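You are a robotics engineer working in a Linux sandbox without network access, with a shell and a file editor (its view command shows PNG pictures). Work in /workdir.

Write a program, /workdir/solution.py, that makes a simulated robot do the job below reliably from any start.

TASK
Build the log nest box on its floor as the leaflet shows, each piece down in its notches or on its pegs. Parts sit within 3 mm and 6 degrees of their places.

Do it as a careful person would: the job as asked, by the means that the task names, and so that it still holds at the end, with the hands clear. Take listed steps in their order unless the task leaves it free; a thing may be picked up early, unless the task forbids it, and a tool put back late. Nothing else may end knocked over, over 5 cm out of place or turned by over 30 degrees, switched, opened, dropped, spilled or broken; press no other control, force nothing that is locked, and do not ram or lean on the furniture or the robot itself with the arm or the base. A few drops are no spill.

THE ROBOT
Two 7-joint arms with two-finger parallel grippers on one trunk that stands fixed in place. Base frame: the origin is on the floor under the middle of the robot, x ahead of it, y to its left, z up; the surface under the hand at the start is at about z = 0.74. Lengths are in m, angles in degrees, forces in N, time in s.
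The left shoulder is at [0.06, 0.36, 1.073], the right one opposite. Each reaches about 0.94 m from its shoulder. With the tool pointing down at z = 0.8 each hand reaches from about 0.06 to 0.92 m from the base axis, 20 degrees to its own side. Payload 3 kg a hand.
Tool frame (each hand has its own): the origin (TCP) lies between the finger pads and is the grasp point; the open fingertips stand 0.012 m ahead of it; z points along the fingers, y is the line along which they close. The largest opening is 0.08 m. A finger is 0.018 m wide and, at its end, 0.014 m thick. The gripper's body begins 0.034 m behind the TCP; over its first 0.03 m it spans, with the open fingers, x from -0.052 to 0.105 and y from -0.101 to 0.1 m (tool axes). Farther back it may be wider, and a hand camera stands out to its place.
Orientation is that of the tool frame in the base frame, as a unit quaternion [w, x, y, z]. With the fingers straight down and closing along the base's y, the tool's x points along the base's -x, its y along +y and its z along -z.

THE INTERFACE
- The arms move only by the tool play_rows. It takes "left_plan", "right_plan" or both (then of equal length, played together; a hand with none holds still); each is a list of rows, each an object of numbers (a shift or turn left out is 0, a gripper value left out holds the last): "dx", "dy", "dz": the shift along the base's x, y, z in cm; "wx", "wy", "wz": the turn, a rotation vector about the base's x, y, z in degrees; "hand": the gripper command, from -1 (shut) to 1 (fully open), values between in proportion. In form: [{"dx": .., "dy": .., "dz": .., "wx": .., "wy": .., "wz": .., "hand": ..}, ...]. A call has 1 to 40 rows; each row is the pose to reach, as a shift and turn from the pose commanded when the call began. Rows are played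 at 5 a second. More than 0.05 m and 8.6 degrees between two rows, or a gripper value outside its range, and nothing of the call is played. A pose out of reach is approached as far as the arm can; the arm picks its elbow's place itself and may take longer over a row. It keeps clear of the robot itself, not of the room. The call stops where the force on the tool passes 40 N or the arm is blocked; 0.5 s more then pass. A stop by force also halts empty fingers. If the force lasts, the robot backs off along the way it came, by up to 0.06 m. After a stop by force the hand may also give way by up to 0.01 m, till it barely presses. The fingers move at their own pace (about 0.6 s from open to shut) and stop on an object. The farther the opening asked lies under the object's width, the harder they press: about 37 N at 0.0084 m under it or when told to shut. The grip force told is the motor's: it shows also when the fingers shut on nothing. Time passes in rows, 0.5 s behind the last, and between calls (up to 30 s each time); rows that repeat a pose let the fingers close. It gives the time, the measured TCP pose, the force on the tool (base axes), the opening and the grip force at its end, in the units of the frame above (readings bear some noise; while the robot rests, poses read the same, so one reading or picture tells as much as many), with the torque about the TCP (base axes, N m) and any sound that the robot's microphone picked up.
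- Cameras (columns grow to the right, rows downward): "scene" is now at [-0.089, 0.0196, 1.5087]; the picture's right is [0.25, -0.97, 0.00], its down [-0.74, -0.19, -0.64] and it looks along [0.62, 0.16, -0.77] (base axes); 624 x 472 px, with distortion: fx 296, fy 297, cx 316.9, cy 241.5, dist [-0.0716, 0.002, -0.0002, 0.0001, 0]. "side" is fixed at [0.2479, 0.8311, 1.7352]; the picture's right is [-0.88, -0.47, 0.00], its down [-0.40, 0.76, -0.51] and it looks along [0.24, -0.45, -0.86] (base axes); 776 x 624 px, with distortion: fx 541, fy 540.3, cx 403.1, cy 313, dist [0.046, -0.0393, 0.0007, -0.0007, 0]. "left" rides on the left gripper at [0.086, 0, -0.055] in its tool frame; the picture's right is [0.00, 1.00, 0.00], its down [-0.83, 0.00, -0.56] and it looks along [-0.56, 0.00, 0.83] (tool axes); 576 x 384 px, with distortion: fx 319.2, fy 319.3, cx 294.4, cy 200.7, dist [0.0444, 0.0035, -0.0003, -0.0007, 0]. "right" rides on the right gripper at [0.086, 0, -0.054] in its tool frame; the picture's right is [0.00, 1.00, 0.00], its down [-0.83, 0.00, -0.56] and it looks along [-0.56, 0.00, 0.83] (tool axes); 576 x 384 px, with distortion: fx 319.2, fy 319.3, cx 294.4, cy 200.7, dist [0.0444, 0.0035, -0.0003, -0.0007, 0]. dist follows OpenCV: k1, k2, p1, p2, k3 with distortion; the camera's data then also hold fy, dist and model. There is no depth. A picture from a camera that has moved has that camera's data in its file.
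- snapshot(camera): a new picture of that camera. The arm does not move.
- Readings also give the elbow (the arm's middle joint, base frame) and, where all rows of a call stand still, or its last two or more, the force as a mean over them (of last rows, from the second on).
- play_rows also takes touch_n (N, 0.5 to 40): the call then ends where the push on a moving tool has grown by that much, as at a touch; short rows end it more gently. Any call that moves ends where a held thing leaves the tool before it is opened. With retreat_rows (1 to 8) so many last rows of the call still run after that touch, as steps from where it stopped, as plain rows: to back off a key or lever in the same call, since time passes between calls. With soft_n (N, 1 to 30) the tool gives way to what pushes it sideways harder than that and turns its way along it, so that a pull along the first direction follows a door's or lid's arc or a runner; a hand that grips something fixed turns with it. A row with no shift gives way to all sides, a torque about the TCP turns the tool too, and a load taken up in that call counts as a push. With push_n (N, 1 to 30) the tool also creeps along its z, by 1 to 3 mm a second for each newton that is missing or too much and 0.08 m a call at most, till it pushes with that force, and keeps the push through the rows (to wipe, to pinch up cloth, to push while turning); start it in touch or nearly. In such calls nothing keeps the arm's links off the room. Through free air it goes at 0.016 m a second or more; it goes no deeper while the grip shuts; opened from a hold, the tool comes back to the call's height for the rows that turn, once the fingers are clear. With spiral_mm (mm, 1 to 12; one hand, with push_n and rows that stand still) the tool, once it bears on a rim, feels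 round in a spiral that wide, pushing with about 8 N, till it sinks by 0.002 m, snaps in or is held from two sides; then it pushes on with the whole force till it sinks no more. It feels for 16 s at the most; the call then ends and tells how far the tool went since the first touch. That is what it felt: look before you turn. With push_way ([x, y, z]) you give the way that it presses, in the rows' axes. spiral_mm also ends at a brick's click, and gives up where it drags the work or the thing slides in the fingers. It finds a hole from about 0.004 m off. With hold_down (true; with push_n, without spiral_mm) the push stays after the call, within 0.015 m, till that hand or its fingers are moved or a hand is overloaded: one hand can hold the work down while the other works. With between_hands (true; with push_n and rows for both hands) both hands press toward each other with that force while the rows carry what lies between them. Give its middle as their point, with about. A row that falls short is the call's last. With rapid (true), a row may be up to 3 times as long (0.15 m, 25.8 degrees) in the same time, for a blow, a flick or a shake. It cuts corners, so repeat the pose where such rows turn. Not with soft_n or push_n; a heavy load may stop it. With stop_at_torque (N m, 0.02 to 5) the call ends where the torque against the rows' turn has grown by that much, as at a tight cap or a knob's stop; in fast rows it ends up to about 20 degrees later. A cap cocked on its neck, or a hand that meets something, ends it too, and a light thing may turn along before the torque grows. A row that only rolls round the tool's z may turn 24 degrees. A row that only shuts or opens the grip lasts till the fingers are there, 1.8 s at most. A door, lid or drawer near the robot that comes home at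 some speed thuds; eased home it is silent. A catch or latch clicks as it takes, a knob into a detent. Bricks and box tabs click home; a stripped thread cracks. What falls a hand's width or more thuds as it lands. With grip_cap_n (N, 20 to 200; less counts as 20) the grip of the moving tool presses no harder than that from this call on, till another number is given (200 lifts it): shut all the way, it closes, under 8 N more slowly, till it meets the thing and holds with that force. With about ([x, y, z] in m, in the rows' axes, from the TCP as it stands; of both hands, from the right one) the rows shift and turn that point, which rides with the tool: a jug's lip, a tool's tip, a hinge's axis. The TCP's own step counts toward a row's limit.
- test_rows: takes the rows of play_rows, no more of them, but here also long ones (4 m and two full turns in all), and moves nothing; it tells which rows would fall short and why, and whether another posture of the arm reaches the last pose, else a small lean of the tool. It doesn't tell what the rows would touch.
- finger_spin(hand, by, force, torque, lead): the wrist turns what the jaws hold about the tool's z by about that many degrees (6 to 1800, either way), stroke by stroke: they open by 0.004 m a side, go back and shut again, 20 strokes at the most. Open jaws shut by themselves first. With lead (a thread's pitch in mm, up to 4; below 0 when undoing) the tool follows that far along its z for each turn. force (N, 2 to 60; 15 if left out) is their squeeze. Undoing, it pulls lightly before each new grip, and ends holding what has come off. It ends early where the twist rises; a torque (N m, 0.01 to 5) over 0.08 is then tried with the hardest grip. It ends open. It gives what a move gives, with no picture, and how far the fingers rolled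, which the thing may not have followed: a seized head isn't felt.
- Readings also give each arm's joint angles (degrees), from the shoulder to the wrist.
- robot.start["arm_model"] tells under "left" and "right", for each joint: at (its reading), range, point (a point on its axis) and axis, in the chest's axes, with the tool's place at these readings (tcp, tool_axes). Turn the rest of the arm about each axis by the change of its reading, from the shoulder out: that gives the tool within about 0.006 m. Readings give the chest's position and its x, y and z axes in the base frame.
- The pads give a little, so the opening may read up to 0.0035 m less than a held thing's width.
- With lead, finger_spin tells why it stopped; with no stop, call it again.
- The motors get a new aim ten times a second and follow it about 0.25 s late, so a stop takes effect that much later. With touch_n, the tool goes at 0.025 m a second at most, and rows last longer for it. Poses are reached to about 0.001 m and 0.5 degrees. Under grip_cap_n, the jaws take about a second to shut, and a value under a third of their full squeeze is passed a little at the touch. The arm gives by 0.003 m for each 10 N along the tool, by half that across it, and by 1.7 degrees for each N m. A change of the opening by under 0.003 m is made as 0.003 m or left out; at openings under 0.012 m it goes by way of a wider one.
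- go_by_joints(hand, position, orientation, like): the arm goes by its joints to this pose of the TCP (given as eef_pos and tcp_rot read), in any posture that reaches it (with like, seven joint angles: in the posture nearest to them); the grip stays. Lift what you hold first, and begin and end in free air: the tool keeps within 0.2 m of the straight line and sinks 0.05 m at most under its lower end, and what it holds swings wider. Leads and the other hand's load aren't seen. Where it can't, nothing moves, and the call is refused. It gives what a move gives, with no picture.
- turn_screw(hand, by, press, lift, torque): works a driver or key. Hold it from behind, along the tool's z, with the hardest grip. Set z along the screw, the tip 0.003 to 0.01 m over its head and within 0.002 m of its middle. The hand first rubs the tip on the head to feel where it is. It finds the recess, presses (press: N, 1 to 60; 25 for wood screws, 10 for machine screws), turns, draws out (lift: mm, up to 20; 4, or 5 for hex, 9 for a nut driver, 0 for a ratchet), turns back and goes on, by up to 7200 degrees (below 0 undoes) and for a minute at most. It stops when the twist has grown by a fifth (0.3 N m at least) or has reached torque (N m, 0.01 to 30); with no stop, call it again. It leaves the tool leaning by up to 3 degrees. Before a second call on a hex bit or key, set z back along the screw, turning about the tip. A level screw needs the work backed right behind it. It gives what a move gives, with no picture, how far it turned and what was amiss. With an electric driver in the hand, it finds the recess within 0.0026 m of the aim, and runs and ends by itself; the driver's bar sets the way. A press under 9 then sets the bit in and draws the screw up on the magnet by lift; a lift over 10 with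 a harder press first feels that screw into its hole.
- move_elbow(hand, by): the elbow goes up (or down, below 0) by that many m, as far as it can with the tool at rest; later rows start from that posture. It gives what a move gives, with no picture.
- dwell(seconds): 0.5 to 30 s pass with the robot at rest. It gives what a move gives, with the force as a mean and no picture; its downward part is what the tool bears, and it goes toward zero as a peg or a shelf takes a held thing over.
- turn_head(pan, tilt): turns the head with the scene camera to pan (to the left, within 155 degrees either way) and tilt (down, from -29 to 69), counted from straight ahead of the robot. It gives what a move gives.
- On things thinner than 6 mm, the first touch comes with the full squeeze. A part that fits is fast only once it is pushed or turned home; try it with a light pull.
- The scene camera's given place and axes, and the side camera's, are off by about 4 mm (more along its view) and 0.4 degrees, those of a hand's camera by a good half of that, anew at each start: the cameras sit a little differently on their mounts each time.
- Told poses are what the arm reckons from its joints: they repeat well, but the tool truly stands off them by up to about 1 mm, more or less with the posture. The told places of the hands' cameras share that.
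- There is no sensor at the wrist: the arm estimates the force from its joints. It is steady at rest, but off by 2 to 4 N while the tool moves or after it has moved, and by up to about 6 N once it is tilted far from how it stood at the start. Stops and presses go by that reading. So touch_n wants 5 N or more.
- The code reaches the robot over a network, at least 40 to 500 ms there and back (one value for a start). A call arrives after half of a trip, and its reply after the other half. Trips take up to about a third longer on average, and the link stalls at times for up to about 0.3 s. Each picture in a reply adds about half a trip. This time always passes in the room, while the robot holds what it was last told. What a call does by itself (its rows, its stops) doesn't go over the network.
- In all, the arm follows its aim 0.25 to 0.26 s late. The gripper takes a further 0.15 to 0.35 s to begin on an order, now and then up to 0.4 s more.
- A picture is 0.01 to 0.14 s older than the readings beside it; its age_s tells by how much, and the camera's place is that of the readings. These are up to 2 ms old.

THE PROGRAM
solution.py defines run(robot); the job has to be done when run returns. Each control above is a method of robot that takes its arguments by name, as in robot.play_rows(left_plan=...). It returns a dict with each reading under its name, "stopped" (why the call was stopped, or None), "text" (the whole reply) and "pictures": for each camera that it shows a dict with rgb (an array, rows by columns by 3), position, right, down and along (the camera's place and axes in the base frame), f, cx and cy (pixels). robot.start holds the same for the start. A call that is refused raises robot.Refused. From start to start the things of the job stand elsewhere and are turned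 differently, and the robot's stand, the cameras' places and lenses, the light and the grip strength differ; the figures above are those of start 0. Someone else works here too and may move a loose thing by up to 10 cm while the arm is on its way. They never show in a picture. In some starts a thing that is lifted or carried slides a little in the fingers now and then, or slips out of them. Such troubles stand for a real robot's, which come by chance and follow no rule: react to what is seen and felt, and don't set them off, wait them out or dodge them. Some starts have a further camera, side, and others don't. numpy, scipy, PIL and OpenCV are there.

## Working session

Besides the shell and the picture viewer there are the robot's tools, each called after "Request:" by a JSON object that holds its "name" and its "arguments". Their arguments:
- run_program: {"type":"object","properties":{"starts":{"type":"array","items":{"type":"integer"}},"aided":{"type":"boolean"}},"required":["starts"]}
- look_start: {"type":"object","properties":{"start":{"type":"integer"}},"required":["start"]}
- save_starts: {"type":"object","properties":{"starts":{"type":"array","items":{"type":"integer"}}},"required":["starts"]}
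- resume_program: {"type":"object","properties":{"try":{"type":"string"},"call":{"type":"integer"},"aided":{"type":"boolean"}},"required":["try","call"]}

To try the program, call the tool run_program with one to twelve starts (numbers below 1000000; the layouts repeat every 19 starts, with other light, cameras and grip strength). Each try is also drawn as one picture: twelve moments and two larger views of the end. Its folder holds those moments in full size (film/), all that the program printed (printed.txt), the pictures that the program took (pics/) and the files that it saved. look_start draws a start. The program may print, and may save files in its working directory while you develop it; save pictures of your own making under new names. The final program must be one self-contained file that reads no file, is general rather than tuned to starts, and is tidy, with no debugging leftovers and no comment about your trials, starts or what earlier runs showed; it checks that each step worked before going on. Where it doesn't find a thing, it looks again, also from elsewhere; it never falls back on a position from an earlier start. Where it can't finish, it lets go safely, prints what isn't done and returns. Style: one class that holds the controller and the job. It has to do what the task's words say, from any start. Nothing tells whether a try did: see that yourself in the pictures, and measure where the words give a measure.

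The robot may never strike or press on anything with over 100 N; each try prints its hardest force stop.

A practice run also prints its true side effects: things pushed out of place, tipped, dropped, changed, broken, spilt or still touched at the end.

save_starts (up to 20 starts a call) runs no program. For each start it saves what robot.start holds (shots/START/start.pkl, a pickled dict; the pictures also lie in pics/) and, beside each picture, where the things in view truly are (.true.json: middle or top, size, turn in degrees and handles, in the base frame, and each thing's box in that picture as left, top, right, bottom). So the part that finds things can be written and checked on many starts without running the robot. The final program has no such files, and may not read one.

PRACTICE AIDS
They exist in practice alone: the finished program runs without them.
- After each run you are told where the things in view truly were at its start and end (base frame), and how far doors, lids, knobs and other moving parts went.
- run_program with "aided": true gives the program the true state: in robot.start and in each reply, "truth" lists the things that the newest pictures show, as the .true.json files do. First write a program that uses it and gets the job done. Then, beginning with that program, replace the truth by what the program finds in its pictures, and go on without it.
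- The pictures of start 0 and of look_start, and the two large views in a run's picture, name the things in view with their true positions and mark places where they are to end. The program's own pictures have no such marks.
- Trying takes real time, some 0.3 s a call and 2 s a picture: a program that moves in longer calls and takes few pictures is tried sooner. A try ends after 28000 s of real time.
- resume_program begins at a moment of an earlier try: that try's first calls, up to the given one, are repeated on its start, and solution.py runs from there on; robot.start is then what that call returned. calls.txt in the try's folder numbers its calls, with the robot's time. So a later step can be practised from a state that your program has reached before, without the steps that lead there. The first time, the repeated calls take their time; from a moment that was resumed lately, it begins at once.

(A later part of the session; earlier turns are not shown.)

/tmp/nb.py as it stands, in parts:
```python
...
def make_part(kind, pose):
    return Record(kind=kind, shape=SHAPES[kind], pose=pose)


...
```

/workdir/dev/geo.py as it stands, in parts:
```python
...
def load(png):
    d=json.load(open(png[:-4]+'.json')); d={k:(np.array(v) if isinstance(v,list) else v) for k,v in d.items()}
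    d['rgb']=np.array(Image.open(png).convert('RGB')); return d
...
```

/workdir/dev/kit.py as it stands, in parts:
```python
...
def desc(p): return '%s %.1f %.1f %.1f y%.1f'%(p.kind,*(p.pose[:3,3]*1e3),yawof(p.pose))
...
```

```bash
cd /workdir && cat src/c_arm.py src/d_job.py
```

```text
# ---------------------------------------------------------------- the hand and its ways to hold a part

DOWN = np.diag([-1.0, 1.0, -1.0, 1.0])
WRIST_BACK, WRIST_ASIDE, ARM_LENGTH = 0.207, 0.088, 0.714
WIDTHS = {"long log": 22, "short log": 22, "ridge": 22, "gable": 22, "roof": 14, "chimney": 20}
# kind: height of the grasp point over the part's origin, and its shifts towards the hand's camera (mm)
GRASPS = {"long log": (4.5, (18, 30, 4, 40, -15, -35)), "short log": (4.5, (3, 14, 24, -12, -24)),
          "ridge": (4.5, (18, 30, 4, 40, -15, -35)), "gable": (51, (0,)), "roof": (19.5, (0, 15, -15, 28)),
          "chimney": (22, (0,))}


@cache
def turns(kind):
    """The turns about its own upright that leave a part looking the same."""
    return [frame(yaw=yaw) for yaw in range(0, 360, 30 if kind == "chimney" else 180)]


def hand_boxes(shut, opening):
    """The hand as columns along the tool's z (mm): from x, to x, from |y|, to |y|, and how far ahead each reaches."""
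    inner, outer = shut / 2, opening / 2
    return np.array([(-9, 9, inner, outer + 14, 12), (-10, 10, inner, outer + 20, -7), (-11, 11, inner, outer + 27, -14),
                     (-35, 35, -1, 104, -31), (-55, -30, -1, 21, -42), (30, 116, -1, 21, -41), (-98, 98, -1, 98, -102)])


def gap_to(cloud, tool, boxes):
    """The least distance (mm, 40 at most) between the hand's columns and the cloud."""
    local = apply(inv(tool), cloud) / MM
    local = local[(abs(local[:, :2]) < 160).all(1) & (local[:, 2] < boxes[:, 4].max() + 40)]
    x, y, z = local[:, :1], abs(local[:, 1:2]), local[:, 2:]
    x0, x1, y0, y1, ahead = boxes.T
    return np.maximum.reduce([x0 - x, x - x1, np.where(y0 < 0, -99, y0 - y), y - y1, z - ahead]).min(initial=40)


def gap_to_table(tool, boxes):
    corners = np.array([(x, y, b[4]) for b in boxes for x in b[:2] for y in (b[3], -b[3])]) * MM
    return (apply(tool, corners)[:, 2].min() - TABLE) / MM


@cache
def grips(kind):
    """Ways to hold a part, the plainest first. Each has the tool's pose in the part's frame.

    A rough grip takes a log by its end or off its flat sides: it serves to fetch the log, not to build with.
    """
    height, shifts = GRASPS[kind]
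    rolls, ends = [(0, 0)], ()
    if kind in ("long log", "short log", "ridge"):
        rolls += [(side * roll, rise) for side in (-1, 1) for roll, rise in ((7, 1.5), (12, 3), (16, 5), (20, 7))]
        end = SHAPES[kind].high[0] / MM - 9
        ends = (end - 18, 18 - end, end, -end)
    found = []
    for (rank, shift), pitch, (roll, rise) in product(enumerate(shifts + ends), (0, 12, -12, 22, 32), rolls):
        lean = frame(-shift * MM, 0, 0 if roll else height * MM, roll=roll) @ frame(pitch=pitch)
        back = (height if roll else 0) + rise + 9 * np.tan(np.radians(abs(pitch))) - 12 * (1 / np.cos(np.radians(pitch)) - 1)
        pose = lean @ frame(z=back * MM) @ DOWN
        if gap_to(SHAPES[kind].cloud, pose, hand_boxes(WIDTHS[kind] + 12, WIDTHS[kind] + 12)) > 0.8:
            cost = 0.4 * rank + abs(pitch) / 8 + abs(roll) / 2
            found.append(Record(pose=pose, cost=cost, rough=bool(roll or shift in ends)))
    return sorted(found, key=lambda grip: grip.cost)


def backed(tool, distance):
    return tool @ frame(z=-distance * MM)


def raised(pose, distance):
    return frame(z=distance * MM) @ pose


# ---------------------------------------------------------------- the controller and the job

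# outward bearing, radius and lean of the hand for the overview; it also waits at the first
LOOKOUTS = ((42, 0.38, 16), (0, 0.38, 24), (-46, 0.4, 20), (-34, 0.67, 8), (-12, 0.67, 8), (10, 0.67, 8), (32, 0.67, 8))
ON_TABLE = spread(8, 8, 0.4, 0.05, 0.05, 4)
HOUSE = spread(2, 2, 0.6, 0.08, 0.08, 0.7)
IN_HAND = spread(5, 0.4, 2, 0.7, 3, 0.4)
IN_PLACE = spread(2, 2, 3, 2, 2, 1.5)


class NestBoxBuilder:
    """Finds the parts, and builds them up piece by piece. What goes amiss raises a RuntimeError and is tried anew."""

    def __init__(self, robot):
        self.robot = robot
        self.readings = robot.start
        arms = robot.start["arm_model"]
        self.shoulders = {h: np.add(robot.start["chest position"], arms[h]["point"][0]) for h in HANDS}
        self.wrist_middles = {h: np.mean(arms[h]["range"][6]) * np.sign(arms[h]["axis"][6][2]) for h in HANDS}
        self.mounts = {hand: np.eye(4) for hand in HANDS}
        self.house = []
        self.loose = []
        self.fixtures = []
        self.ground = None
        self.held = None

    # ------------------------------------------------------------ moving

    def tool(self, hand):
        pose = frame(*self.readings[hand + "_eef_pos"])
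        pose[:3, :3] = Rotation.from_quat(np.roll(self.readings[hand + "_tcp_rot"], -1)).as_matrix()
        return pose

    def width(self, hand):
        return self.readings[hand + "_width"] / MM

    def polar(self, hand, tool):
        """A tool pose seen from the shoulder: bearing, radius, height, twist against the bearing, and two leans."""
        x, y, _ = tool[:3, 3] - self.shoulders[hand]
        bearing, middle = np.degrees(np.arctan2(y, x)), self.wrist_middles[hand]
        turned = tool @ DOWN
        yaw = np.degrees(np.arctan2(turned[1, 0] - turned[0, 1], turned[0, 0] + turned[1, 1]))
        lean = np.degrees(untwist(frame(yaw=-yaw) @ turned)[3:5])
        return np.array([bearing, np.hypot(x, y), tool[2, 3], (yaw - bearing - middle + 180) % 360 - 180 + middle, *lean])

    def from_polar(self, hand, polar):
        bearing, radius, z, yaw, *lean = polar
        return (frame(*self.shoulders[hand][:2], z, bearing) @ frame(radius, yaw=yaw)
                @ twist(np.r_[0, 0, 0, np.radians(lean), 0]) @ DOWN)

    def strain(self, hand, tool):
        """How awkward a pose is for the arm; infinite out of reach."""
        x, y, z = apply(inv(tool), self.shoulders[hand])
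        stretch = np.hypot(np.hypot(x, y) - WRIST_ASIDE, z + WRIST_BACK)
        if stretch > ARM_LENGTH - 0.004:
            return np.inf
        yaw = self.polar(hand, tool)[3]
        if abs(yaw - self.wrist_middles[hand]) > 152:
            return np.inf
        return 0.03 / (ARM_LENGTH - stretch) + max(0.25 - stretch, 0) * 80 + (yaw / 130) ** 2

    def arm_gap(self, hand, tool, cloud):
        """The least distance (mm) between the cloud and the forearm, which keeps above the line from wrist to shoulder."""
        wrist = apply(tool, np.array([0, 0, -WRIST_BACK]))
        arm, tall = self.shoulders[hand] - wrist, cloud[cloud[:, 2] > wrist[2] - 0.13] - wrist
        return norm(tall - np.outer(np.clip(tall @ arm / (arm @ arm), 0, 1), arm), axis=1).min(initial=1) / MM - 80

    def rows(self, hand, poses, opening=None):
        start, rows, last = self.tool(hand), [], np.zeros(3)
        for pose in poses:
            turn = Rotation.from_matrix(pose[:3, :3] @ start[:3, :3].T).as_rotvec(degrees=True)
            last = min(turn, turn * (1 - 360 / max(norm(turn), 1e-9)), key=lambda way: norm(way - last))
            row = dict(zip(("dx", "dy", "dz", "wx", "wy", "wz"), np.r_[(pose - start)[:3, 3] * 100, last].tolist()))
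            rows.append(row if opening is None else {**row, "hand": float(np.clip(opening / 40 - 1, -1, 1))})
        return {hand + "_plan": rows}

    def play(self, hand, poses, opening=None, **options):
        """Plays the poses, and tells whether they were played to the end."""
        poses = [*poses, poses[-1]]
        for chunk in np.array_split(poses, -(-len(poses) // 40)):
            self.readings = self.robot.play_rows(**self.rows(hand, chunk, opening), **options)
            if self.held and self.held.hand == hand and self.width(hand) < WIDTHS[self.held.part.kind] - 6:
                kind, self.held = self.held.part.kind, None
                raise RuntimeError(f"the {kind} left the fingers")
            if self.readings["stopped"]:
                return False
        return True

    def move(self, hand, goal):
        """Moves straight to the goal."""
        start = self.tool(hand)
        length, angle = apart(start, goal)
        count = int(max(length / 0.03, angle / 6)) + 1
        poses = [start @ twist(untwist(inv(start) @ goal) * (k + 1) / count) for k in range(count)]
        if not self.play(hand, poses) or apart(self.tool(hand), goal)[0] > 3 * MM:
            raise RuntimeError(f"the {hand} hand did not get where it should")

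    def withdraw(self, hand):
        """Draws the hand back along its fingers, gently at first."""
        self.play(hand, [backed(self.tool(hand), way) for way in (3, 9, 18, 32, 52, 74, 90)])

    def set_fingers(self, hand, opening):
        self.play(hand, [self.tool(hand)] * 2, opening)

    def scene(self):
        return self.house + self.loose + self.fixtures

    def route(self, hand, start, goal, load=None):
        """Poses that lead over everything, swinging about the shoulder; None if there is no clear way."""
        cloud = cloud_of(without(self.scene(), load and load.part))
        boxes = hand_boxes(0, 50)
        if load:
            local = apply(inv(load.grip), load.part.shape.cloud) / MM
            boxes = np.vstack([boxes, (local[:, 0].min(), local[:, 0].max(), -1, abs(local[:, 1]).max(), local[:, 2].max())])
        a, b = self.polar(hand, start), self.polar(hand, goal)
        wanted = min(28, *(gap_to(cloud, pose, boxes) - 2 for pose in (start, goal)))
        ways = sorted(product(np.arange(0, 0.25, 0.03), (1, 0.62, 0.5, 0.38)), key=lambda way: way[0] + 0.25 * (1 - way[1]))
        for rise, radius in ways:
            nodes = np.array([a, a, a, b, b, b])
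            nodes[1:5, 2] = np.maximum(nodes[1:5, 2], min(a[2], b[2]) + rise)
            nodes[2:4, 1] = np.minimum(nodes[2:4, 1], radius)
            poses = []
            for one, other in zip(nodes, nodes[1:]):
                way = abs(other - one)
                length = norm([np.radians(way[0]) * max(one[1], other[1]), way[1], way[2]])
                count = int(np.ceil(max(length / 0.042, norm([abs((other - one)[[0, 3]].sum()), *way[4:]]) / 7)))
                poses += [self.from_polar(hand, one + (other - one) * (k + 1) / count) for k in range(count)]
            if all(gap_to(cloud, pose, boxes) >= wanted and self.arm_gap(hand, pose, cloud) > 0
                   and gap_to_table(pose, boxes) > 10 for pose in poses):
                return poses or [goal]
        return None

    def travel(self, hand, goal, opening=None):
        load = self.held if self.held and self.held.hand == hand else None
        poses = self.route(hand, self.tool(hand), goal, load)
        if poses is None:
            raise RuntimeError(f"no clear way for the {hand} hand")
        if not self.play(hand, poses, opening):
            raise RuntimeError(f"the {hand} hand was stopped on its way ({self.readings['stopped']})")
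        if apart(self.tool(hand), goal)[0] > 3 * MM:
            self.move(hand, goal)

    def park(self, hand):
        outward = np.sign(self.shoulders[hand][1])
        goal = self.from_polar(hand, (42 * outward, 0.38, TABLE + 0.34, 0, 0, 16))
        if apart(self.tool(hand), goal)[0] > 0.01:
            self.travel(hand, goal, 80)

    # ------------------------------------------------------------ looking

    def look(self, hand):
        picture = self.robot.snapshot(camera=hand)["pictures"][hand]
        view = make_view(picture, hand, self.tool(hand), self.width(hand) * MM)
        view.pose = view.told @ self.mounts[hand]
        return view

    def overview(self):
        """Pictures of the whole table from both hands."""
        views = []
        for hand, other in (HANDS, HANDS[::-1]):
            self.park(other)
            outward = np.sign(self.shoulders[hand][1])
            for bearing, radius, lean in LOOKOUTS:
                self.travel(hand, self.from_polar(hand, (bearing * outward, radius, TABLE + 0.34, 0, 0, lean)), 80)
                views.append(self.look(hand))
        self.park(hand)
        for view in views:
            view.colours = colours(view)
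        return views
```

```bash
cd /workdir && cat src/e_job.py src/z_dev.py
```

```text
    def survey(self):
        """Finds the table, the leaflet, the house and the loose parts anew."""
        views = self.overview()
        self.ground = find_ground(views)
        self.fixtures = [find_leaflet(views, self.ground)]
        guesses = [part for part in candidates(views, SECTIONS, 0.45) if self.ground[cells(part.pose[:3, 3])]]
        first = not self.house
        if first:
            likeliest = []
            for part in guesses:
                if len(likeliest) < 14 and not overlaps(part, likeliest):
                    likeliest.append(part)
            fit(views, [([part], ON_TABLE) for part in likeliest], self.fixtures, (6, 5, 4, 3, 2, 2), self.mounts)
        self.find_house(views, [part.pose for part in guesses if part.kind == "floor"])
        self.find_loose(views, [part for part in guesses if part.kind != "floor"])
        if first:
            self.calibrate(views)

    def calibrate(self, views):
        """Finds how each camera truly sits on its hand, with close views from two sides."""
        for hand, other in (HANDS[::-1], HANDS):
            self.park(other)
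            middle = self.shoulders[hand][:2] * [1, 0.6] + [0.42, 0]
            spot = min((part.pose[:2, 3] for part in self.house + self.loose), key=lambda at: norm(at - middle))
            for yaw in (-80, 80):
                self.travel(hand, frame(*spot, TABLE + 0.15, yaw) @ frame(pitch=8) @ DOWN, 80)
                views.append(self.look(hand))
        bodies = [([part], ON_TABLE) for part in self.house + self.loose]
        fit(views, bodies, self.scene(), (8, 5, 3, 2, 2, 2), self.mounts)

    def house_at(self, pose, count):
        """The floor, lying flat at that place, with so many pieces on it."""
        floor = resting("floor", *pose[:2, 3], heading(pose))
        return [make_part("floor", floor)] + [make_part(kind, floor @ place) for kind, place in STEPS[:count]]

    def find_house(self, views, poses):
        for pose in [part.pose for part in self.house[:1]] + poses:
            if self.house and pose[:3, 0] @ self.house[0].pose[:3, 0] < 0:
                pose = pose @ frame(yaw=180)
            house = self.house_at(pose, len(self.house[1:]))
            near = best_views(views, house[0])
            fit(near, [(house, ON_TABLE)], house + self.fixtures, (8, 6, 4, 3, 2))
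            if likeness(near, house[0], house + self.fixtures) > 0.65:
                self.house = house
                return
        raise RuntimeError("the floor was not found")

    def find_loose(self, views, guesses):
        bars = ("long log", "short log", "gable")
        self.loose = []
        for guess in guesses:
            if overlaps(guess, self.scene()):
                continue
            near = best_views(views, guess)
            options = [make_part(kind, resting(kind, *guess.pose[:2, 3], heading(guess.pose)))
                       for kind in (bars if guess.kind in bars else [guess.kind])]
            for part in options:
                fit(near, [([part], ON_TABLE)], self.scene(), (8, 6, 4, 3, 2))
                part.likeness = likeness(near, part, self.scene())
            best = max(options, key=lambda part: part.likeness)
            if best.likeness > 0.72 and not overlaps(best, self.scene()):
                self.loose.append(best)
        for part in self.loose:
            if part.kind == "long log" and self.has_peg(views, part):
                part.kind, part.shape = "ridge", SHAPES["ridge"]

    def has_peg(self, views, log):
        ridge = make_part("ridge", log.pose)
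        return agreement(views, ridge, without(self.scene(), log), ridge.shape.points[:, 2] > 12.5 * MM)[0] > 0.6

    # ------------------------------------------------------------ planning

    def berth(self, hand, tool, kind, cloud):
        """What it costs to have the hand there with a part between its fingers, and the opening that suits best."""
        strain, best = self.strain(hand, tool), (np.inf, None)
        if strain < np.inf and self.arm_gap(hand, tool, cloud) > 0:
            for play in (1.5, 2.5, 3.5, 5, 8):
                boxes = hand_boxes(WIDTHS[kind], WIDTHS[kind] + 2 * play)
                gap = gap_to(cloud, tool, boxes)
                if gap <= 0 or gap_to_table(tool, boxes) < 0.4:
                    break
                best = min(best, (strain + 6 / (gap + 0.5) + 4 / play, WIDTHS[kind] + 2 * play))
        return best

    def holds(self, part, obstacles, hands=HANDS, rough=False):
        """Ways to take a part up, the plainest grips first."""
        cloud = cloud_of([other for other in without(obstacles, part) if distance(other, part) < 0.45])
        for grip, turn, hand in product(grips(part.kind), turns(part.kind), hands):
            if grip.rough == rough:
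                cost, opening = self.berth(hand, part.pose @ turn @ grip.pose, part.kind, cloud)
                if opening:
                    yield Record(part=part, hand=hand, turn=turn, grip=grip.pose, opening=opening, cost=grip.cost + cost)

    def effort(self, part, obstacles, hands=HANDS):
        """The cost of the best way to take a part up."""
        return min((hold.cost for hold in islice(self.holds(part, obstacles, hands), 12)), default=99)

    def carries(self, holds, goal):
        """The plans that take a part from one of these holds to the goal."""
        cloud = cloud_of(without(self.scene(), holds[0].part)) if holds else None
        for hold in holds:
            for turn in turns(hold.part.kind):
                cost, opening = self.berth(hold.hand, goal @ turn @ hold.grip, hold.part.kind, cloud)
                if opening:
                    yield Record(**{**vars(hold), "cost": hold.cost + cost}, goal=goal @ turn, release=opening)

    def first_workable(self, plans):
        """The cheapest of the plans whose whole way is clear and within the arm's reach."""
        for plan in sorted(plans, key=lambda plan: plan.cost)[:25]:
            self.park(HANDS[plan.hand == "left"])
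            take, put = plan.part.pose @ plan.turn @ plan.grip, plan.goal @ plan.grip
            there = self.route(plan.hand, self.tool(plan.hand), backed(take, 90))
            across = self.route(plan.hand, backed(take, 90), plan.goal @ frame(z=0.07) @ plan.grip, plan)
            if there and across:
                poses = there[::-5][::-1] + [take] + across[::5] + across[-1:] + [put]
                if not any("fall short" in key for key in self.robot.test_rows(**self.rows(plan.hand, poses))):
                    return plan
        return None

    def free_spots(self, part, obstacles):
        """Poses on the open table for a part, roomy and near ones first."""
        free = cv2.erode(self.ground.astype(np.uint8), np.ones((31, 31)))
        free[cells(cloud_of(obstacles))] = 0
        room = cv2.distanceTransform(free, cv2.DIST_L2, 5) * CELL
        wanted = 0.12 if part.kind == "gable" else 0.05
        places, spots = GRID[::12, ::12].reshape(-1, 2), []
        way = norm(places - part.pose[:2, 3], axis=1) + norm(places - self.house[0].pose[:2, 3], axis=1)
        for yaw in range(0, 180, 180 if part.kind == "chimney" else 30):
            footprint = apply(frame(yaw=yaw), part.shape.cloud[::7])[:, :2]
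            gap = room[cells(places[:, None] + footprint)].min(0)
            spots += [(way[i] - 15 * min(gap[i], wanted), *places[i], yaw) for i in np.flatnonzero(gap > 0.022)]
        return (resting(part.kind, *spot[1:]) for spot in sorted(spots))

    def plan_aside(self, part, rough=False):
        """A plan that moves a part to where the hand nearer the house can take it at ease till the end."""
        builder = min(HANDS, key=lambda hand: norm((self.shoulders[hand] - self.house[0].pose[:3, 3])[:2]))
        obstacles = self.house_at(self.house[0].pose, len(STEPS)) + without(self.loose, part) + self.fixtures
        holds = sorted(islice(self.holds(part, self.scene(), rough=rough), 30), key=lambda hold: hold.cost)[:6]
        plans = []
        for spot in self.free_spots(part, obstacles) if holds else ():
            if 0.32 < norm((spot[:3, 3] - self.shoulders[builder])[:2]) < 0.74:
                options = list(self.carries(holds, spot))
                if options and self.effort(make_part(part.kind, spot), obstacles, [builder]) < 2.5:
                    plans.append(options)
            if len(plans) == 4:
                break
        return self.first_workable(sum(plans, []))

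    def plan_next(self):
        """The next thing to do: a plan, and whether it builds. Else it fetches a part or clears one away."""
        kind, place = STEPS[len(self.house) - 1]
        floor = self.house[0]
        grown = self.house + [make_part(kind, floor.pose @ place)] + self.fixtures
        hemmed = [part for part in self.loose
                  if distance(part, floor) < 0.3 and self.effort(part, grown) > self.effort(part, self.fixtures) + 3]
        parts = [part for part in hemmed if part.kind == kind][:1] or [part for part in self.loose if part.kind == kind]
        if not parts:
            raise RuntimeError(f"no {kind} was found")
        for part in without(hemmed, *parts):
            if plan := self.plan_aside(part):
                return plan, False

        house, plans = cKDTree(cloud_of([floor])), []
        for part in parts:
            for plan in self.carries(list(islice(self.holds(part, self.scene()), 16)), floor.pose @ place):
                plan.cost += 15 * min(house.query(part.pose[:3, 3])[0], 0.16)
                plans.append(plan)
        if plan := self.first_workable([plan for plan in plans if plan.cost < 16]):
            return plan, True

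        blockers = [other for part in parts for other in without(self.loose, part) if distance(part, other) < 0.2
                    and self.effort(part, self.scene()) > self.effort(part, without(self.scene(), other)) + 4]
        for part, rough in [(part, False) for part in blockers + parts] + [(part, True) for part in parts]:
            if plan := self.plan_aside(part, rough):
                return plan, False
        raise RuntimeError(f"no hand can get at a {kind}")

    # ------------------------------------------------------------ handling

    def pick(self, plan):
        hand, part = plan.hand, plan.part
        part.pose = part.pose @ plan.turn
        self.travel(hand, backed(part.pose @ plan.grip, 90), plan.opening)
        views = [self.look(hand)]
        near = [other for other in self.loose if distance(other, part) < 0.16]
        fit(views, [([other], ON_TABLE) for other in near], self.scene(), (10, 7, 5, 3, 2, 2))
        if likeness(views, part, self.scene()) < 0.6:
            raise RuntimeError(f"the {part.kind} is no longer where it was")
        for other in near:
            share, amount = agreement(views, other, self.scene())
            if amount > 60 and share < 0.4:
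                raise RuntimeError(f"a {other.kind} is no longer where it was")
        tool = part.pose @ plan.grip
        if not self.play(hand, [backed(tool, way) for way in range(85, -1, -5)], touch_n=8):
            raise RuntimeError(f"the fingers met something beside the {part.kind}")
        self.set_fingers(hand, 0)
        if not -2.5 < self.width(hand) - WIDTHS[part.kind] < 2.5:
            raise RuntimeError(f"the fingers did not close on the {part.kind}")
        self.loose = without(self.loose, part)
        self.held = Record(hand=hand, part=part, grip=plan.grip)
        self.withdraw(hand)

    def sight(self, radii):
        """Measures, in one picture, how the held part sits in the fingers and where the house stands."""
        hand, part = self.held.hand, self.held.part
        views = [self.look(hand)]
        part.pose = self.tool(hand) @ inv(self.held.grip)
        self.house = self.house_at(self.house[0].pose, len(self.house) - 1)
        fit(views, [(self.house, HOUSE), ([part], IN_HAND)], self.scene() + [part], radii)
        self.held.grip = inv(part.pose) @ self.tool(hand)
        return views

    def lower(self, goal):
        """Brings the held part down onto the goal by touch, and tells how many mm it stays short."""
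        hand = self.held.hand
        heights = [20, 19, 17, *np.arange(15, 0, -2), -0.3]
        self.play(hand, [goal @ frame(z=height * MM) @ self.held.grip for height in heights], touch_n=8)
        return (inv(goal) @ self.tool(hand) @ inv(self.held.grip))[2, 3] / MM

    def release(self, opening):
        """Lets go and draws the hand back."""
        hand, self.held = self.held.hand, None
        self.set_fingers(hand, opening)
        self.withdraw(hand)

    def set_down(self, plan):
        hand, part = plan.hand, plan.part
        self.travel(hand, raised(plan.goal, 70) @ self.held.grip)
        self.sight((16, 10, 6, 4, 3, 2))
        self.move(hand, raised(plan.goal, 22) @ self.held.grip)
        self.lower(plan.goal)
        self.release(plan.release)
        part.pose = plan.goal
        self.loose.append(part)
        views = [self.look(hand)]
        fit(views, [([part], ON_TABLE)], self.scene(), (12, 8, 5, 3, 2, 2))
        if likeness(views, part, self.scene()) < 0.6:
            raise RuntimeError(f"the {part.kind} does not lie where it was put")

    def build_in(self, plan):
        hand, part = plan.hand, plan.part
        place = inv(self.house[0].pose) @ plan.goal

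        def over(height):
            return self.house[0].pose @ place @ frame(z=height * MM) @ self.held.grip

        self.travel(hand, over(70))
        self.sight((16, 10, 6, 4, 3, 2))
        for _ in range(3):
            self.move(hand, over(22))
            self.sight((8, 5, 3, 2, 2))
            if self.lower(self.house[0].pose @ place) < 1.8:
                break
        else:
            raise RuntimeError(f"the {part.kind} does not go down")
        self.release(plan.release)
        views = [self.look(hand)]
        part.pose = self.house[0].pose @ place
        fit(views, [(self.house, HOUSE), ([part], IN_PLACE)], self.scene() + [part], (10, 7, 5, 3, 2, 2))
        off, angle = apart(part.pose, self.house[0].pose @ place)
        if off > 6 * MM or angle > 6 or likeness(views, part, self.scene()) < 0.3:
            raise RuntimeError(f"the {part.kind} does not sit in its place")
        self.house = self.house_at(self.house[0].pose, len(self.house))

    # ------------------------------------------------------------ the job

    def build(self):
        self.survey()
        while len(self.house) <= len(STEPS):
            plan, builds = self.plan_next()
            self.pick(plan)
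            self.build_in(plan) if builds else self.set_down(plan)
        for hand in HANDS:
            self.park(hand)


def run(robot):
    NestBoxBuilder(robot).build()


# ======== development hook (not part of the final program)
def run(robot):
    import pickle, time, traceback
    LOG = open('log.txt', 'w'); FITS = []; N = [0]; T = [0.0]; STATES = []
    def log(*a):
        print('[%d %.0fs]' % (N[0], T[0]), *a, file=LOG, flush=True)
    class Proxy:
        start = robot.start
        Refused = robot.Refused
        def __getattr__(s, name):
            def call(**k):
                N[0] += 1
                o = getattr(robot, name)(**k)
                T[0] = o.get('time', T[0])
                if name == 'test_rows':
                    if any('fall short' in q for q in o): log('TEST', o['text'][:300])
                elif name != 'snapshot':
                    h = 'left' if 'left_plan' in k else 'right'
                    if o['stopped'] or 'sound' in o['text'].lower() or 'heard' in o['text'].lower(): log('STOP', h, o['stopped'], o[h + '_force'], {q: v for q, v in o.items() if 'sound' in q or 'hear' in q})
                    if o[h + '_elbow'][2] < 1.05: log('low elbow', h, o[h + '_elbow'])
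                return o
            return call
    g = globals(); real_fit = fit
    def tw(T): return np.array2string(untwist(T) * [1e3, 1e3, 1e3, 57.3, 57.3, 57.3], precision=2, suppress_small=True, max_line_width=200)
    def my_fit(views, bodies, scene, radii, mounts=None):
        before = [b[0][0].pose.copy() for b in bodies]
        real_fit(views, bodies, scene, radii, mounts)
        if mounts: log('mounts', *(tw(m) for m in mounts.values()))
        if len(views) == 1:
            FITS.append((views[0].n, views[0].hand, views[0].pose, views[0].width, [(p.kind, p.pose.copy()) for p in scene], before))
            for (parts, sp), b in zip(bodies, before):
                if sp is not ON_TABLE or parts[0] is getattr(job, 'focus', None):
                    log('   fit', parts[0].kind, tw(inv(b) @ parts[0].pose), 'like %.2f' % likeness(views, parts[0], scene), 'amt %d' % sum(agreement(views, p, scene)[1] for p in parts))
    g['fit'] = my_fit
    class Dev(NestBoxBuilder):
        def look(s, hand):
            v = super().look(hand); v.n = N[0]; v.width = s.width(hand); return v
        def survey(s):
            try: super().survey()
            finally:
                from collections import Counter
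                log('survey', dict(Counter(p.kind for p in s.loose)))
        def plan_next(s):
            STATES.append((N[0], {k: ([(p.kind, p.pose.copy()) for p in v] if k in ('house', 'loose', 'fixtures') else np.packbits(v > 0) if k == 'ground' else v) for k, v in vars(s).items() if k in ('house', 'loose', 'fixtures', 'ground', 'mounts')}))
            t = time.time(); plan, b = super().plan_next(); s.focus = plan.part
            log('== step', len(s.house), 'build' if b else 'ASIDE', plan.hand, plan.part.kind, plan.part.pose[:2, 3].round(3), 'cost %.1f open %d' % (plan.cost, plan.opening), 'grip', tw(plan.grip @ DOWN), '%.0fs' % (time.time() - t))
            return plan, b
        def lower(s, goal):
            h = s.held.hand; f0 = np.array(s.readings[h + '_force']); r = super().lower(goal)
            log('   lower short %.2f' % r, 'dF', (s.readings[h + '_force'] - f0).round(1), 'w', s.readings[h + '_width'], 'err', tw(inv(goal) @ s.tool(h) @ inv(s.held.grip))); return r
    job = Dev(Proxy()); t0 = time.time()
    import builtins
    g['print'] = lambda *a, **k: builtins.print(*a, **k) if k else (log('PRINT', *a), builtins.print('[%d]' % N[0], *a))
    try: job.build()
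    except Exception: log(traceback.format_exc()); builtins.print(traceback.format_exc()[-300:])
    pickle.dump((FITS, STATES), open('fits.pkl', 'wb'))
    builtins.print('built', len(job.house) - 1, 'real %.0f' % (time.time() - t0))
```

```bash
cd /workdir && cat dev/kit.py dev/ov.py dev/t4.py; tail -40 runs/009_start1/log.txt; ls runs/009_start1
```

```text
import sys,glob,json,pickle,time,os
import numpy as np, cv2
from PIL import Image
sys.path.insert(0,'/workdir/dev')
from geo import load
G={'__name__':'nb'}
open('/tmp/nb.py','w').write(''.join(open(f).read() for f in sorted(glob.glob('/workdir/src/[a-y]_*.py')))); exec(compile(open('/tmp/nb.py').read(),'/tmp/nb.py','exec'),G)
globals().update({k:v for k,v in G.items() if not k.startswith('__')})
CAMT=np.eye(4); CAMT[:3,:3]=np.array([[0,1,0],[-.829,0,-.559],[-.559,0,.829]]).T; CAMT[:3,3]=[.086,0,-.055]
def loadview(png,width=0.08):
    d=load(png); T=np.eye(4); T[:3]=np.transpose([d[k] for k in('right','down','along','position')])
    return make_view(d,'left' if 'left' in png else 'right',T@inv(CAMT),width)
COL={'floor':(255,0,255),'long log':(0,255,255),'short log':(0,0,255),'gable':(255,0,0),'ridge':(0,255,0),'roof':(255,255,0),'chimney':(255,255,255),'leaflet':(255,0,255)}
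def overlay(view,parts,k=2,scene=None):
    im=cv2.resize(view.rgb,None,fx=k,fy=k,interpolation=cv2.INTER_CUBIC)
    for p in parts:
        i=outline(view,p,scene or parts)
        for u in project(view,apply(p.pose,p.shape.points[i])): cv2.circle(im,tuple(np.round(((u+.5)*k-.5)*8).astype(int)),6,COL[p.kind],-1,cv2.LINE_AA,3)
    return im
def tile(ims,cols,out,scale=1):
    ims=list(ims)
    while len(ims)%cols: ims.append(0*ims[0])
    M=np.vstack([np.hstack(ims[i:i+cols]) for i in range(0,len(ims),cols)])
    Image.fromarray(cv2.resize(M,None,fx=scale,fy=scale,interpolation=cv2.INTER_AREA)).save(out)
def yawof(T): return np.degrees(np.arctan2(T[1,0],T[0,0]))
def desc(p): return '%s %.1f %.1f %.1f y%.1f'%(p.kind,*(p.pose[:3,3]*1e3),yawof(p.pose))
def picmap(d):
    calls=[int(l.split()[0]) for l in open(d+'/calls.txt') if 'snapshot' in l]
    fs=sorted([f for f in glob.glob(d+'/pics/*.png') if '/000_' not in f],key=lambda f:int(os.path.basename(f).split('_')[0]))
    return dict(zip(calls[::-1],fs[::-1]))
# overlays of logged fits: ov.py rundir n n n ...
from kit import *
d=sys.argv[1]; F,S=pickle.load(open(d+'/fits.pkl','rb')); ims=[]; PM=picmap(d); ns=[int(a) for a in sys.argv[2:]]
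for n in ns:
    f=[f for f in F if f[0]==n]
    if not f: ims.append(cv2.resize(load(PM[n])['rgb'],(1152,768))); continue
    n,h,pose,w,scene,before=f[-1]; v=loadview(PM[n],w*1e-3); v.pose=pose
    im=overlay(v,[make_part(*p) for p in scene],2); cv2.putText(im,str(n),(10,30),0,1,(255,255,255),2); ims.append(im)
tile(ims,min(len(ns),2 if len(ns)<5 else 3),'v/a.png',0.75 if len(ns)<5 else .55)
# offline: identification on saved overviews, then the planner with a fake robot
from kit import *
class Fake:
    def __init__(s,st): s.start=pickle.load(open(f'shots/{st}/start.pkl','rb'))
    def test_rows(s,**k): return {}
def surveyed(s,run='007'):
    f=f'/tmp/sv{s}.pkl'; job=NestBoxBuilder(Fake(s))
    if not os.path.exists(f):
        views=[loadview(f) for f in sorted(glob.glob(f'runs/{run}_start{s}/pics/*.png')) if '000_' not in f][:14]
        for v in views: v.colours=colours(v)
        job.overview=lambda:views; job.calibrate=lambda v:0
        job.survey()
        pickle.dump(([(p.kind,p.pose) for p in job.scene()],job.ground),open(f,'wb'))
        print('likeness',np.round([p.likeness for p in job.loose],2))
    P,job.ground=pickle.load(open(f,'rb')); P=[make_part(*p) for p in P]; job.house,job.loose,job.fixtures=P[:1],P[1:-1],P[-1:]
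    def park(h):
        T=job.from_polar(h,(42*np.sign(job.shoulders[h][1]),.38,1.08,0,0,16)); job.readings[h+'_eef_pos']=T[:3,3]; job.readings[h+'_tcp_rot']=np.roll(Rotation.from_matrix(T[:3,:3]).as_quat(),1)
    job.park=park; park('left'); park('right')
    return job
if __name__=='__main__':
  from collections import Counter
  for s in map(int,sys.argv[1:]):
    job=surveyed(s); print('==',s,dict(Counter(p.kind for p in job.loose))); t0=time.time(); out=[]
    while len(job.house)<=len(STEPS):
        try: plan,b=job.plan_next()
        except RuntimeError as e: print('FAIL',e); break
        p=plan.part; e=Rotation.from_matrix((plan.grip@DOWN)[:3,:3]).as_euler('XYZ',degrees=True)
        out.append('%s%s %s c%.1f o%d%s'%('' if b else 'ASIDE(%.2f,%.2f) '%tuple(plan.goal[:2,3]),plan.hand[0],p.kind[:5],plan.cost,plan.opening,' r%dp%d'%(round(e[0]),round(e[1])) if abs(e).max()>1 else ''))
        if b: job.loose=without(job.loose,p); job.house=job.house_at(job.house[0].pose,len(job.house))
        else: p.pose=plan.goal
        if len(out)>35: break
    print('; '.join(out),'| t %.0f'%(time.time()-t0))
[55 120s] == step 2 build left long log [0.77  0.474] cost 6.1 open 38 grip [-18.    0.    4.5   0.    0.    0. ] 11s
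[57 126s]    fit long log [-0.04  0.38 -0.28 -0.    0.01  0.07] like 0.89 amt 264
[62 139s]    fit floor [ 0.36 -0.72 -0.23 -0.01  0.04 -0.1 ] like 0.65 amt 435
[62 139s]    fit long log [ 1.25  0.11 -0.32 -0.13 -0.14  0.38] like 0.59 amt 137
[64 141s]    fit floor [-0.12  0.12 -0.48 -0.   -0.   -0.04] like 0.76 amt 167
[64 141s]    fit long log [ 0.38  0.24 -0.27 -0.08  0.18  0.07] like 0.71 amt 137
[65 145s]    lower short 0.31 dF [ 0.3  1.2 -1. ] w 0.0213 err [ 0.25 -0.22  0.31  0.13  0.27  0.2 ]
[68 149s]    fit floor [-0.25  0.22  0.16 -0.03  0.03  0.09] like 0.75 amt 617
[68 149s]    fit long log [-1.49 -0.39  3.23  0.25  1.04 -0.11] like 0.81 amt 250
[69 149s] == step 3 build left short log [0.536 0.049] cost 6.0 open 32 grip [-3.   0.   4.5  0.   0.   0. ] 8s
[71 154s]    fit short log [-0.   -0.23 -0.07  0.    0.   -0.04] like 0.86 amt 276
[76 166s]    fit floor [ 0.47  0.58 -0.71 -0.01  0.02  0.04] like 0.60 amt 458
[76 166s]    fit short log [ 0.65  0.73  0.37 -0.16 -0.02 -0.54] like 0.66 amt 139
[78 168s]    fit floor [-0.16 -0.71 -0.21 -0.07  0.03 -0.18] like 0.54 amt 246
[78 168s]    fit short log [-0.5  -0.14  0.71 -0.03 -0.17  0.38] like 0.75 amt 139
[79 171s]    lower short 1.33 dF [-3.9 -0.4  2.4] w 0.0217 err [-0.06  0.18  1.33 -0.07  0.07  0.11]
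[82 176s]    fit floor [-0.48  0.58 -0.05  0.    0.03  0.13] like 0.61 amt 637
[82 176s]    fit short log [-1.92  0.72  3.48  0.23  1.14  0.16] like 0.81 amt 267
[83 176s] == step 4 build left short log [0.434 0.019] cost 6.1 open 32 grip [-3.   0.   4.5  0.   0.   0. ] 9s
[85 180s]    fit short log [ 0.27 -0.36  0.14  0.    0.    0.08] like 0.87 amt 277
[90 192s]    fit floor [-0.41 -0.26  0.53  0.01  0.07  0.04] like 0.62 amt 470
[90 192s]    fit short log [ 0.01  0.77  0.57  0.05 -0.11 -0.5 ] like 0.56 amt 138
[92 193s]    fit floor [ 0.03 -0.23  0.47 -0.    0.02  0.03] like 0.83 amt 243
[92 193s]    fit short log [-0.46 -0.16  0.26  0.02 -0.24  0.06] like 0.66 amt 138
[93 197s]    lower short 0.78 dF [-3.1  3.   4.8] w 0.0217 err [ 0.16 -0.56  0.78 -0.11 -0.35 -0.22]
[96 202s]    fit floor [-0.05 -0.02  0.36  0.01  0.04 -0.04] like 0.40 amt 625
[96 202s]    fit short log [-0.35  0.12  1.3   0.09  0.78 -0.04] like 0.82 amt 269
[97 202s] == step 5 build left long log [0.785 0.641] cost 5.8 open 38 grip [-18.    0.    4.5   0.    0.    0. ] 11s
[99 208s]    fit long log [-0.28 -6.09  0.06 -0.   -0.   -1.84] like 0.46 amt 249
[99 208s] Traceback (most recent call last):
  File "solution.py", line 1060, in run
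    try: job.build()
         ~~~~~~~~~^^
  File "solution.py", line 997, in build
    self.pick(plan)
    ~~~~~~~~~^^^^^^
  File "solution.py", line 914, in pick
    raise RuntimeError(f"the {part.kind} is no longer where it was")
RuntimeError: the long log is no longer where it was

calls.txt
film
film.png
fits.pkl
log.txt
pics
printed.txt
solution.py
```

```bash
cd /workdir && python dev/ov.py runs/009_start1 99 57 && head -20 runs/009_start1/log.txt; grep -n "start 1\b" -A18 alltrue.txt | head -30
```

```text
[31 49s] mounts [-0.1   1.32  3.98 -0.15  0.19 -0.11] [-0.15 -1.1   2.97 -0.09 -0.15  0.12]
[40 90s] mounts [-0.02  0.88  3.88 -0.21  0.2  -0.12] [ 0.05 -0.98  2.79 -0.11 -0.17  0.1 ]
[40 90s] survey {'roof': 2, 'long log': 8, 'short log': 6, 'ridge': 1, 'gable': 2, 'chimney': 1}
[41 90s] == step 1 build left long log [0.689 0.453] cost 5.9 open 38 grip [-18.    0.    4.5   0.    0.    0. ] 24s
[43 98s]    fit long log [ 0.18  0.33  0.04 -0.    0.01 -0.1 ] like 0.87 amt 264
[48 110s]    fit floor [-0.15  0.14 -0.77 -0.02 -0.03 -0.  ] like 0.77 amt 357
[48 110s]    fit long log [ 1.29  0.19  0.57 -0.11 -0.11  0.23] like 0.58 amt 137
[50 112s]    fit floor [ 0.4  -0.04  0.08 -0.02 -0.04  0.07] like 0.75 amt 169
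[50 112s]    fit long log [ 0.09  0.31 -0.22 -0.12  0.12  0.12] like 0.67 amt 137
[51 116s]    lower short 0.26 dF [-1.3  0.1  1.4] w 0.0217 err [ 0.47  0.9   0.26 -0.13 -0.01 -0.11]
[54 120s]    fit floor [-0.43  0.07 -0.86 -0.   -0.05 -0.06] like 0.82 amt 536
[54 120s]    fit long log [-0.8   0.15  2.25 -0.25  0.88 -0.17] like 0.79 amt 258
[55 120s] == step 2 build left long log [0.77  0.474] cost 6.1 open 38 grip [-18.    0.    4.5   0.    0.    0. ] 11s
[57 126s]    fit long log [-0.04  0.38 -0.28 -0.    0.01  0.07] like 0.89 amt 264
[62 139s]    fit floor [ 0.36 -0.72 -0.23 -0.01  0.04 -0.1 ] like 0.65 amt 435
[62 139s]    fit long log [ 1.25  0.11 -0.32 -0.13 -0.14  0.38] like 0.59 amt 137
[64 141s]    fit floor [-0.12  0.12 -0.48 -0.   -0.   -0.04] like 0.76 amt 167
[64 141s]    fit long log [ 0.38  0.24 -0.27 -0.08  0.18  0.07] like 0.71 amt 137
[65 145s]    lower short 0.31 dF [ 0.3  1.2 -1. ] w 0.0213 err [ 0.25 -0.22  0.31  0.13  0.27  0.2 ]
[68 149s]    fit floor [-0.25  0.22  0.16 -0.03  0.03  0.09] like 0.75 amt 617
18:== start 1 16
19-   holed gable [0.63, -0.245, 0.771] [0.022, 0.152, 0.062] -129.0 0 [0.74, 0.802] {}
20-   long notched log [0.432, 0.498, 0.751] [0.188, 0.022, 0.022] -94.0 0 [0.74, 0.762] {}
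21-   long notched log [0.485, 0.485, 0.751] [0.188, 0.022, 0.022] -90.0 0 [0.74, 0.762] {}
22-   long notched log [0.534, 0.482, 0.751] [0.188, 0.022, 0.022] -87.0 0 [0.74, 0.762] {}
23-   long notched log [0.585, 0.485, 0.751] [0.188, 0.022, 0.022] -90.0 0 [0.74, 0.762] {}
24-   long notched log [0.628, 0.529, 0.751] [0.188, 0.022, 0.022] -89.0 0 [0.74, 0.762] {}
25-   long notched log [0.687, 0.453, 0.751] [0.188, 0.022, 0.022] -91.0 0 [0.74, 0.762] {}
26-   long notched log [0.768, 0.474, 0.751] [0.188, 0.022, 0.022] 82.0 0 [0.74, 0.762] {}
27-   long notched log [0.786, 0.631, 0.751] [0.188, 0.022, 0.022] -168.0 0 [0.74, 0.762] {}
28-   nest box floor [0.532, 0.249, 0.755] [0.21, 0.17, 0.031] -4.0 0 [0.74, 0.771] {}
29-   short notched log [0.432, 0.02, 0.751] [0.152, 0.022, 0.022] -85.0 0 [0.74, 0.762] {}
30-   short notched log [0.485, 0.021, 0.751] [0.152, 0.022, 0.022] -85.0 0 [0.74, 0.762] {}
31-   short notched log [0.535, 0.049, 0.751] [0.152, 0.022, 0.022] -89.0 0 [0.74, 0.762] {}
32-   short notched log [0.592, 0.04, 0.751] [0.152, 0.022, 0.022] -91.0 0 [0.74, 0.762] {}
33-   short notched log [0.635, 0.035, 0.751] [0.152, 0.022, 0.022] -90.0 0 [0.74, 0.762] {}
34-   short notched log [0.69, 0.004, 0.751] [0.152, 0.022, 0.022] -81.0 0 [0.74, 0.762] {}
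35-== start 2 16
36-   holed gable [0.55, -0.283, 0.771] [0.022, 0.152, 0.062] -85.0 0 [0.74, 0.802] {}
```

View /workdir/v/a.png

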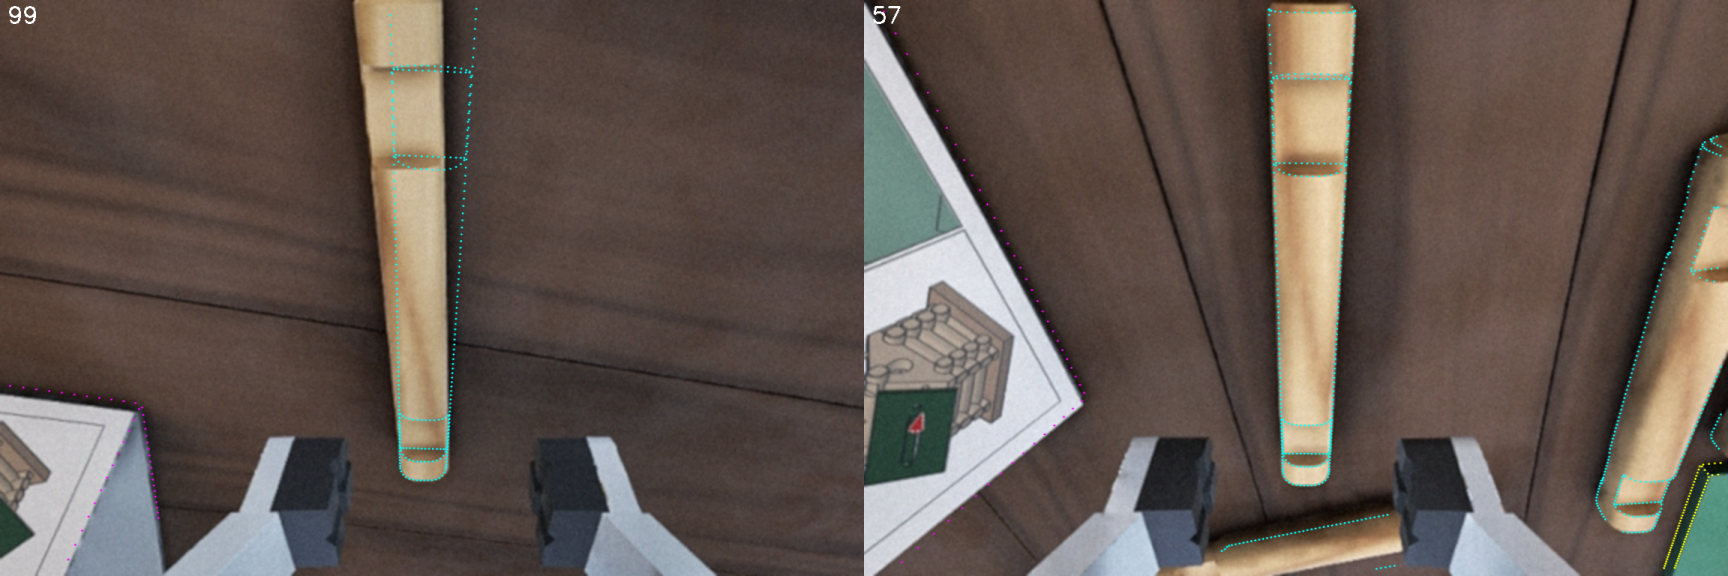

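```bash
cd /workdir && cat > /tmp/q.py <<'E'
import sys; sys.path.insert(0,'dev')
from kit import *
F,S=pickle.load(open('runs/009_start1/fits.pkl','rb'))
for n,s in S:
    print(n,[desc(make_part(*p)) for p in s['loose'] if p[1][1,3]>0.4 and p[1][0,3]>0.6])
for f in F:
    print(f[0],[desc(make_part(*p)) for p in f[4] if p[1][1,3]>0.6])
E
python /tmp/q.py
```

```text
40 ['long log 688.8 452.6 750.9 y88.7', 'long log 769.9 474.2 750.9 y81.7', 'long log 629.7 529.1 750.7 y91.2', 'long log 786.5 630.9 751.3 y12.1']
54 ['long log 769.6 474.3 751.0 y81.6', 'long log 629.5 529.1 750.8 y91.1', 'long log 786.5 630.9 751.3 y12.1']
68 ['long log 629.4 528.9 750.6 y91.2', 'long log 785.0 641.3 751.3 y10.9']
82 ['long log 629.4 528.9 750.6 y91.2', 'long log 785.0 641.3 751.3 y10.9']
96 ['long log 629.4 528.9 750.6 y91.2', 'long log 785.0 641.3 751.3 y10.9']
43 ['roof 534.0 696.7 740.1 y94.2', 'long log 786.5 630.9 751.3 y12.1']
48 ['roof 534.0 696.7 740.1 y94.2', 'long log 786.5 630.9 751.3 y12.1']
50 ['roof 534.0 696.7 740.1 y94.2', 'long log 786.5 630.9 751.3 y12.1']
54 ['roof 534.0 696.7 740.1 y94.2', 'long log 786.5 630.9 751.3 y12.1']
57 ['roof 534.0 696.7 740.1 y94.2', 'long log 785.0 641.3 751.3 y10.9']
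62 ['roof 534.0 696.7 740.1 y94.2', 'long log 785.0 641.3 751.3 y10.9']
64 ['roof 534.0 696.7 740.1 y94.2', 'long log 785.0 641.3 751.3 y10.9']
68 ['roof 534.0 696.7 740.1 y94.2', 'long log 785.0 641.3 751.3 y10.9']
71 ['roof 534.0 696.7 740.1 y94.2', 'long log 785.0 641.3 751.3 y10.9']
76 ['roof 534.0 696.7 740.1 y94.2', 'long log 785.0 641.3 751.3 y10.9']
78 ['roof 534.0 696.7 740.1 y94.2', 'long log 785.0 641.3 751.3 y10.9']
82 ['roof 534.0 696.7 740.1 y94.2', 'long log 785.0 641.3 751.3 y10.9']
85 ['roof 534.0 696.7 740.1 y94.2', 'long log 785.0 641.3 751.3 y10.9']
90 ['roof 534.0 696.7 740.1 y94.2', 'long log 785.0 641.3 751.3 y10.9']
92 ['roof 534.0 696.7 740.1 y94.2', 'long log 785.0 641.3 751.3 y10.9']
96 ['roof 534.0 696.7 740.1 y94.2', 'long log 785.0 641.3 751.3 y10.9']
99 ['roof 534.0 696.7 740.1 y94.2', 'long log 785.9 635.2 751.4 y9.0']
```

```bash
cd /workdir && python dev/ov.py runs/009_start1 90 92 96 62 && head -c 1500 runs/009_start1/calls.txt | tail -c 600; cat runs/009_start0/printed.txt
```

```text
 s play_rows
48 110.7 s snapshot
49 112.3 s play_rows
50 112.5 s snapshot
51 116.1 s play_rows
52 117.8 s play_rows
53 120.2 s play_rows
54 120.4 s snapshot
55 122.9 s test_rows
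56 126.5 s play_rows
57 126.7 s snapshot
58 131.5 s play_rows
59 133.2 s play_rows
60 135.6 s play_rows
61 139.1 s play_rows
62 139.4 s snapshot
63 140.9 s play_rows
64 141.2 s snapshot
65 144.7 s play_rows
66 146.5 s play_rows
67 148.8 s play_rows
68 149.1 s snapshot
69 150.9 s test_rows
70 154.5 s play_rows
71 154.7 s snapshot
72 159.5 s play_rows
73 161.3 s play_rows
74 163.6 s play_rows
75 165.8 s play_rows
76 166.built 20 real 2793
```

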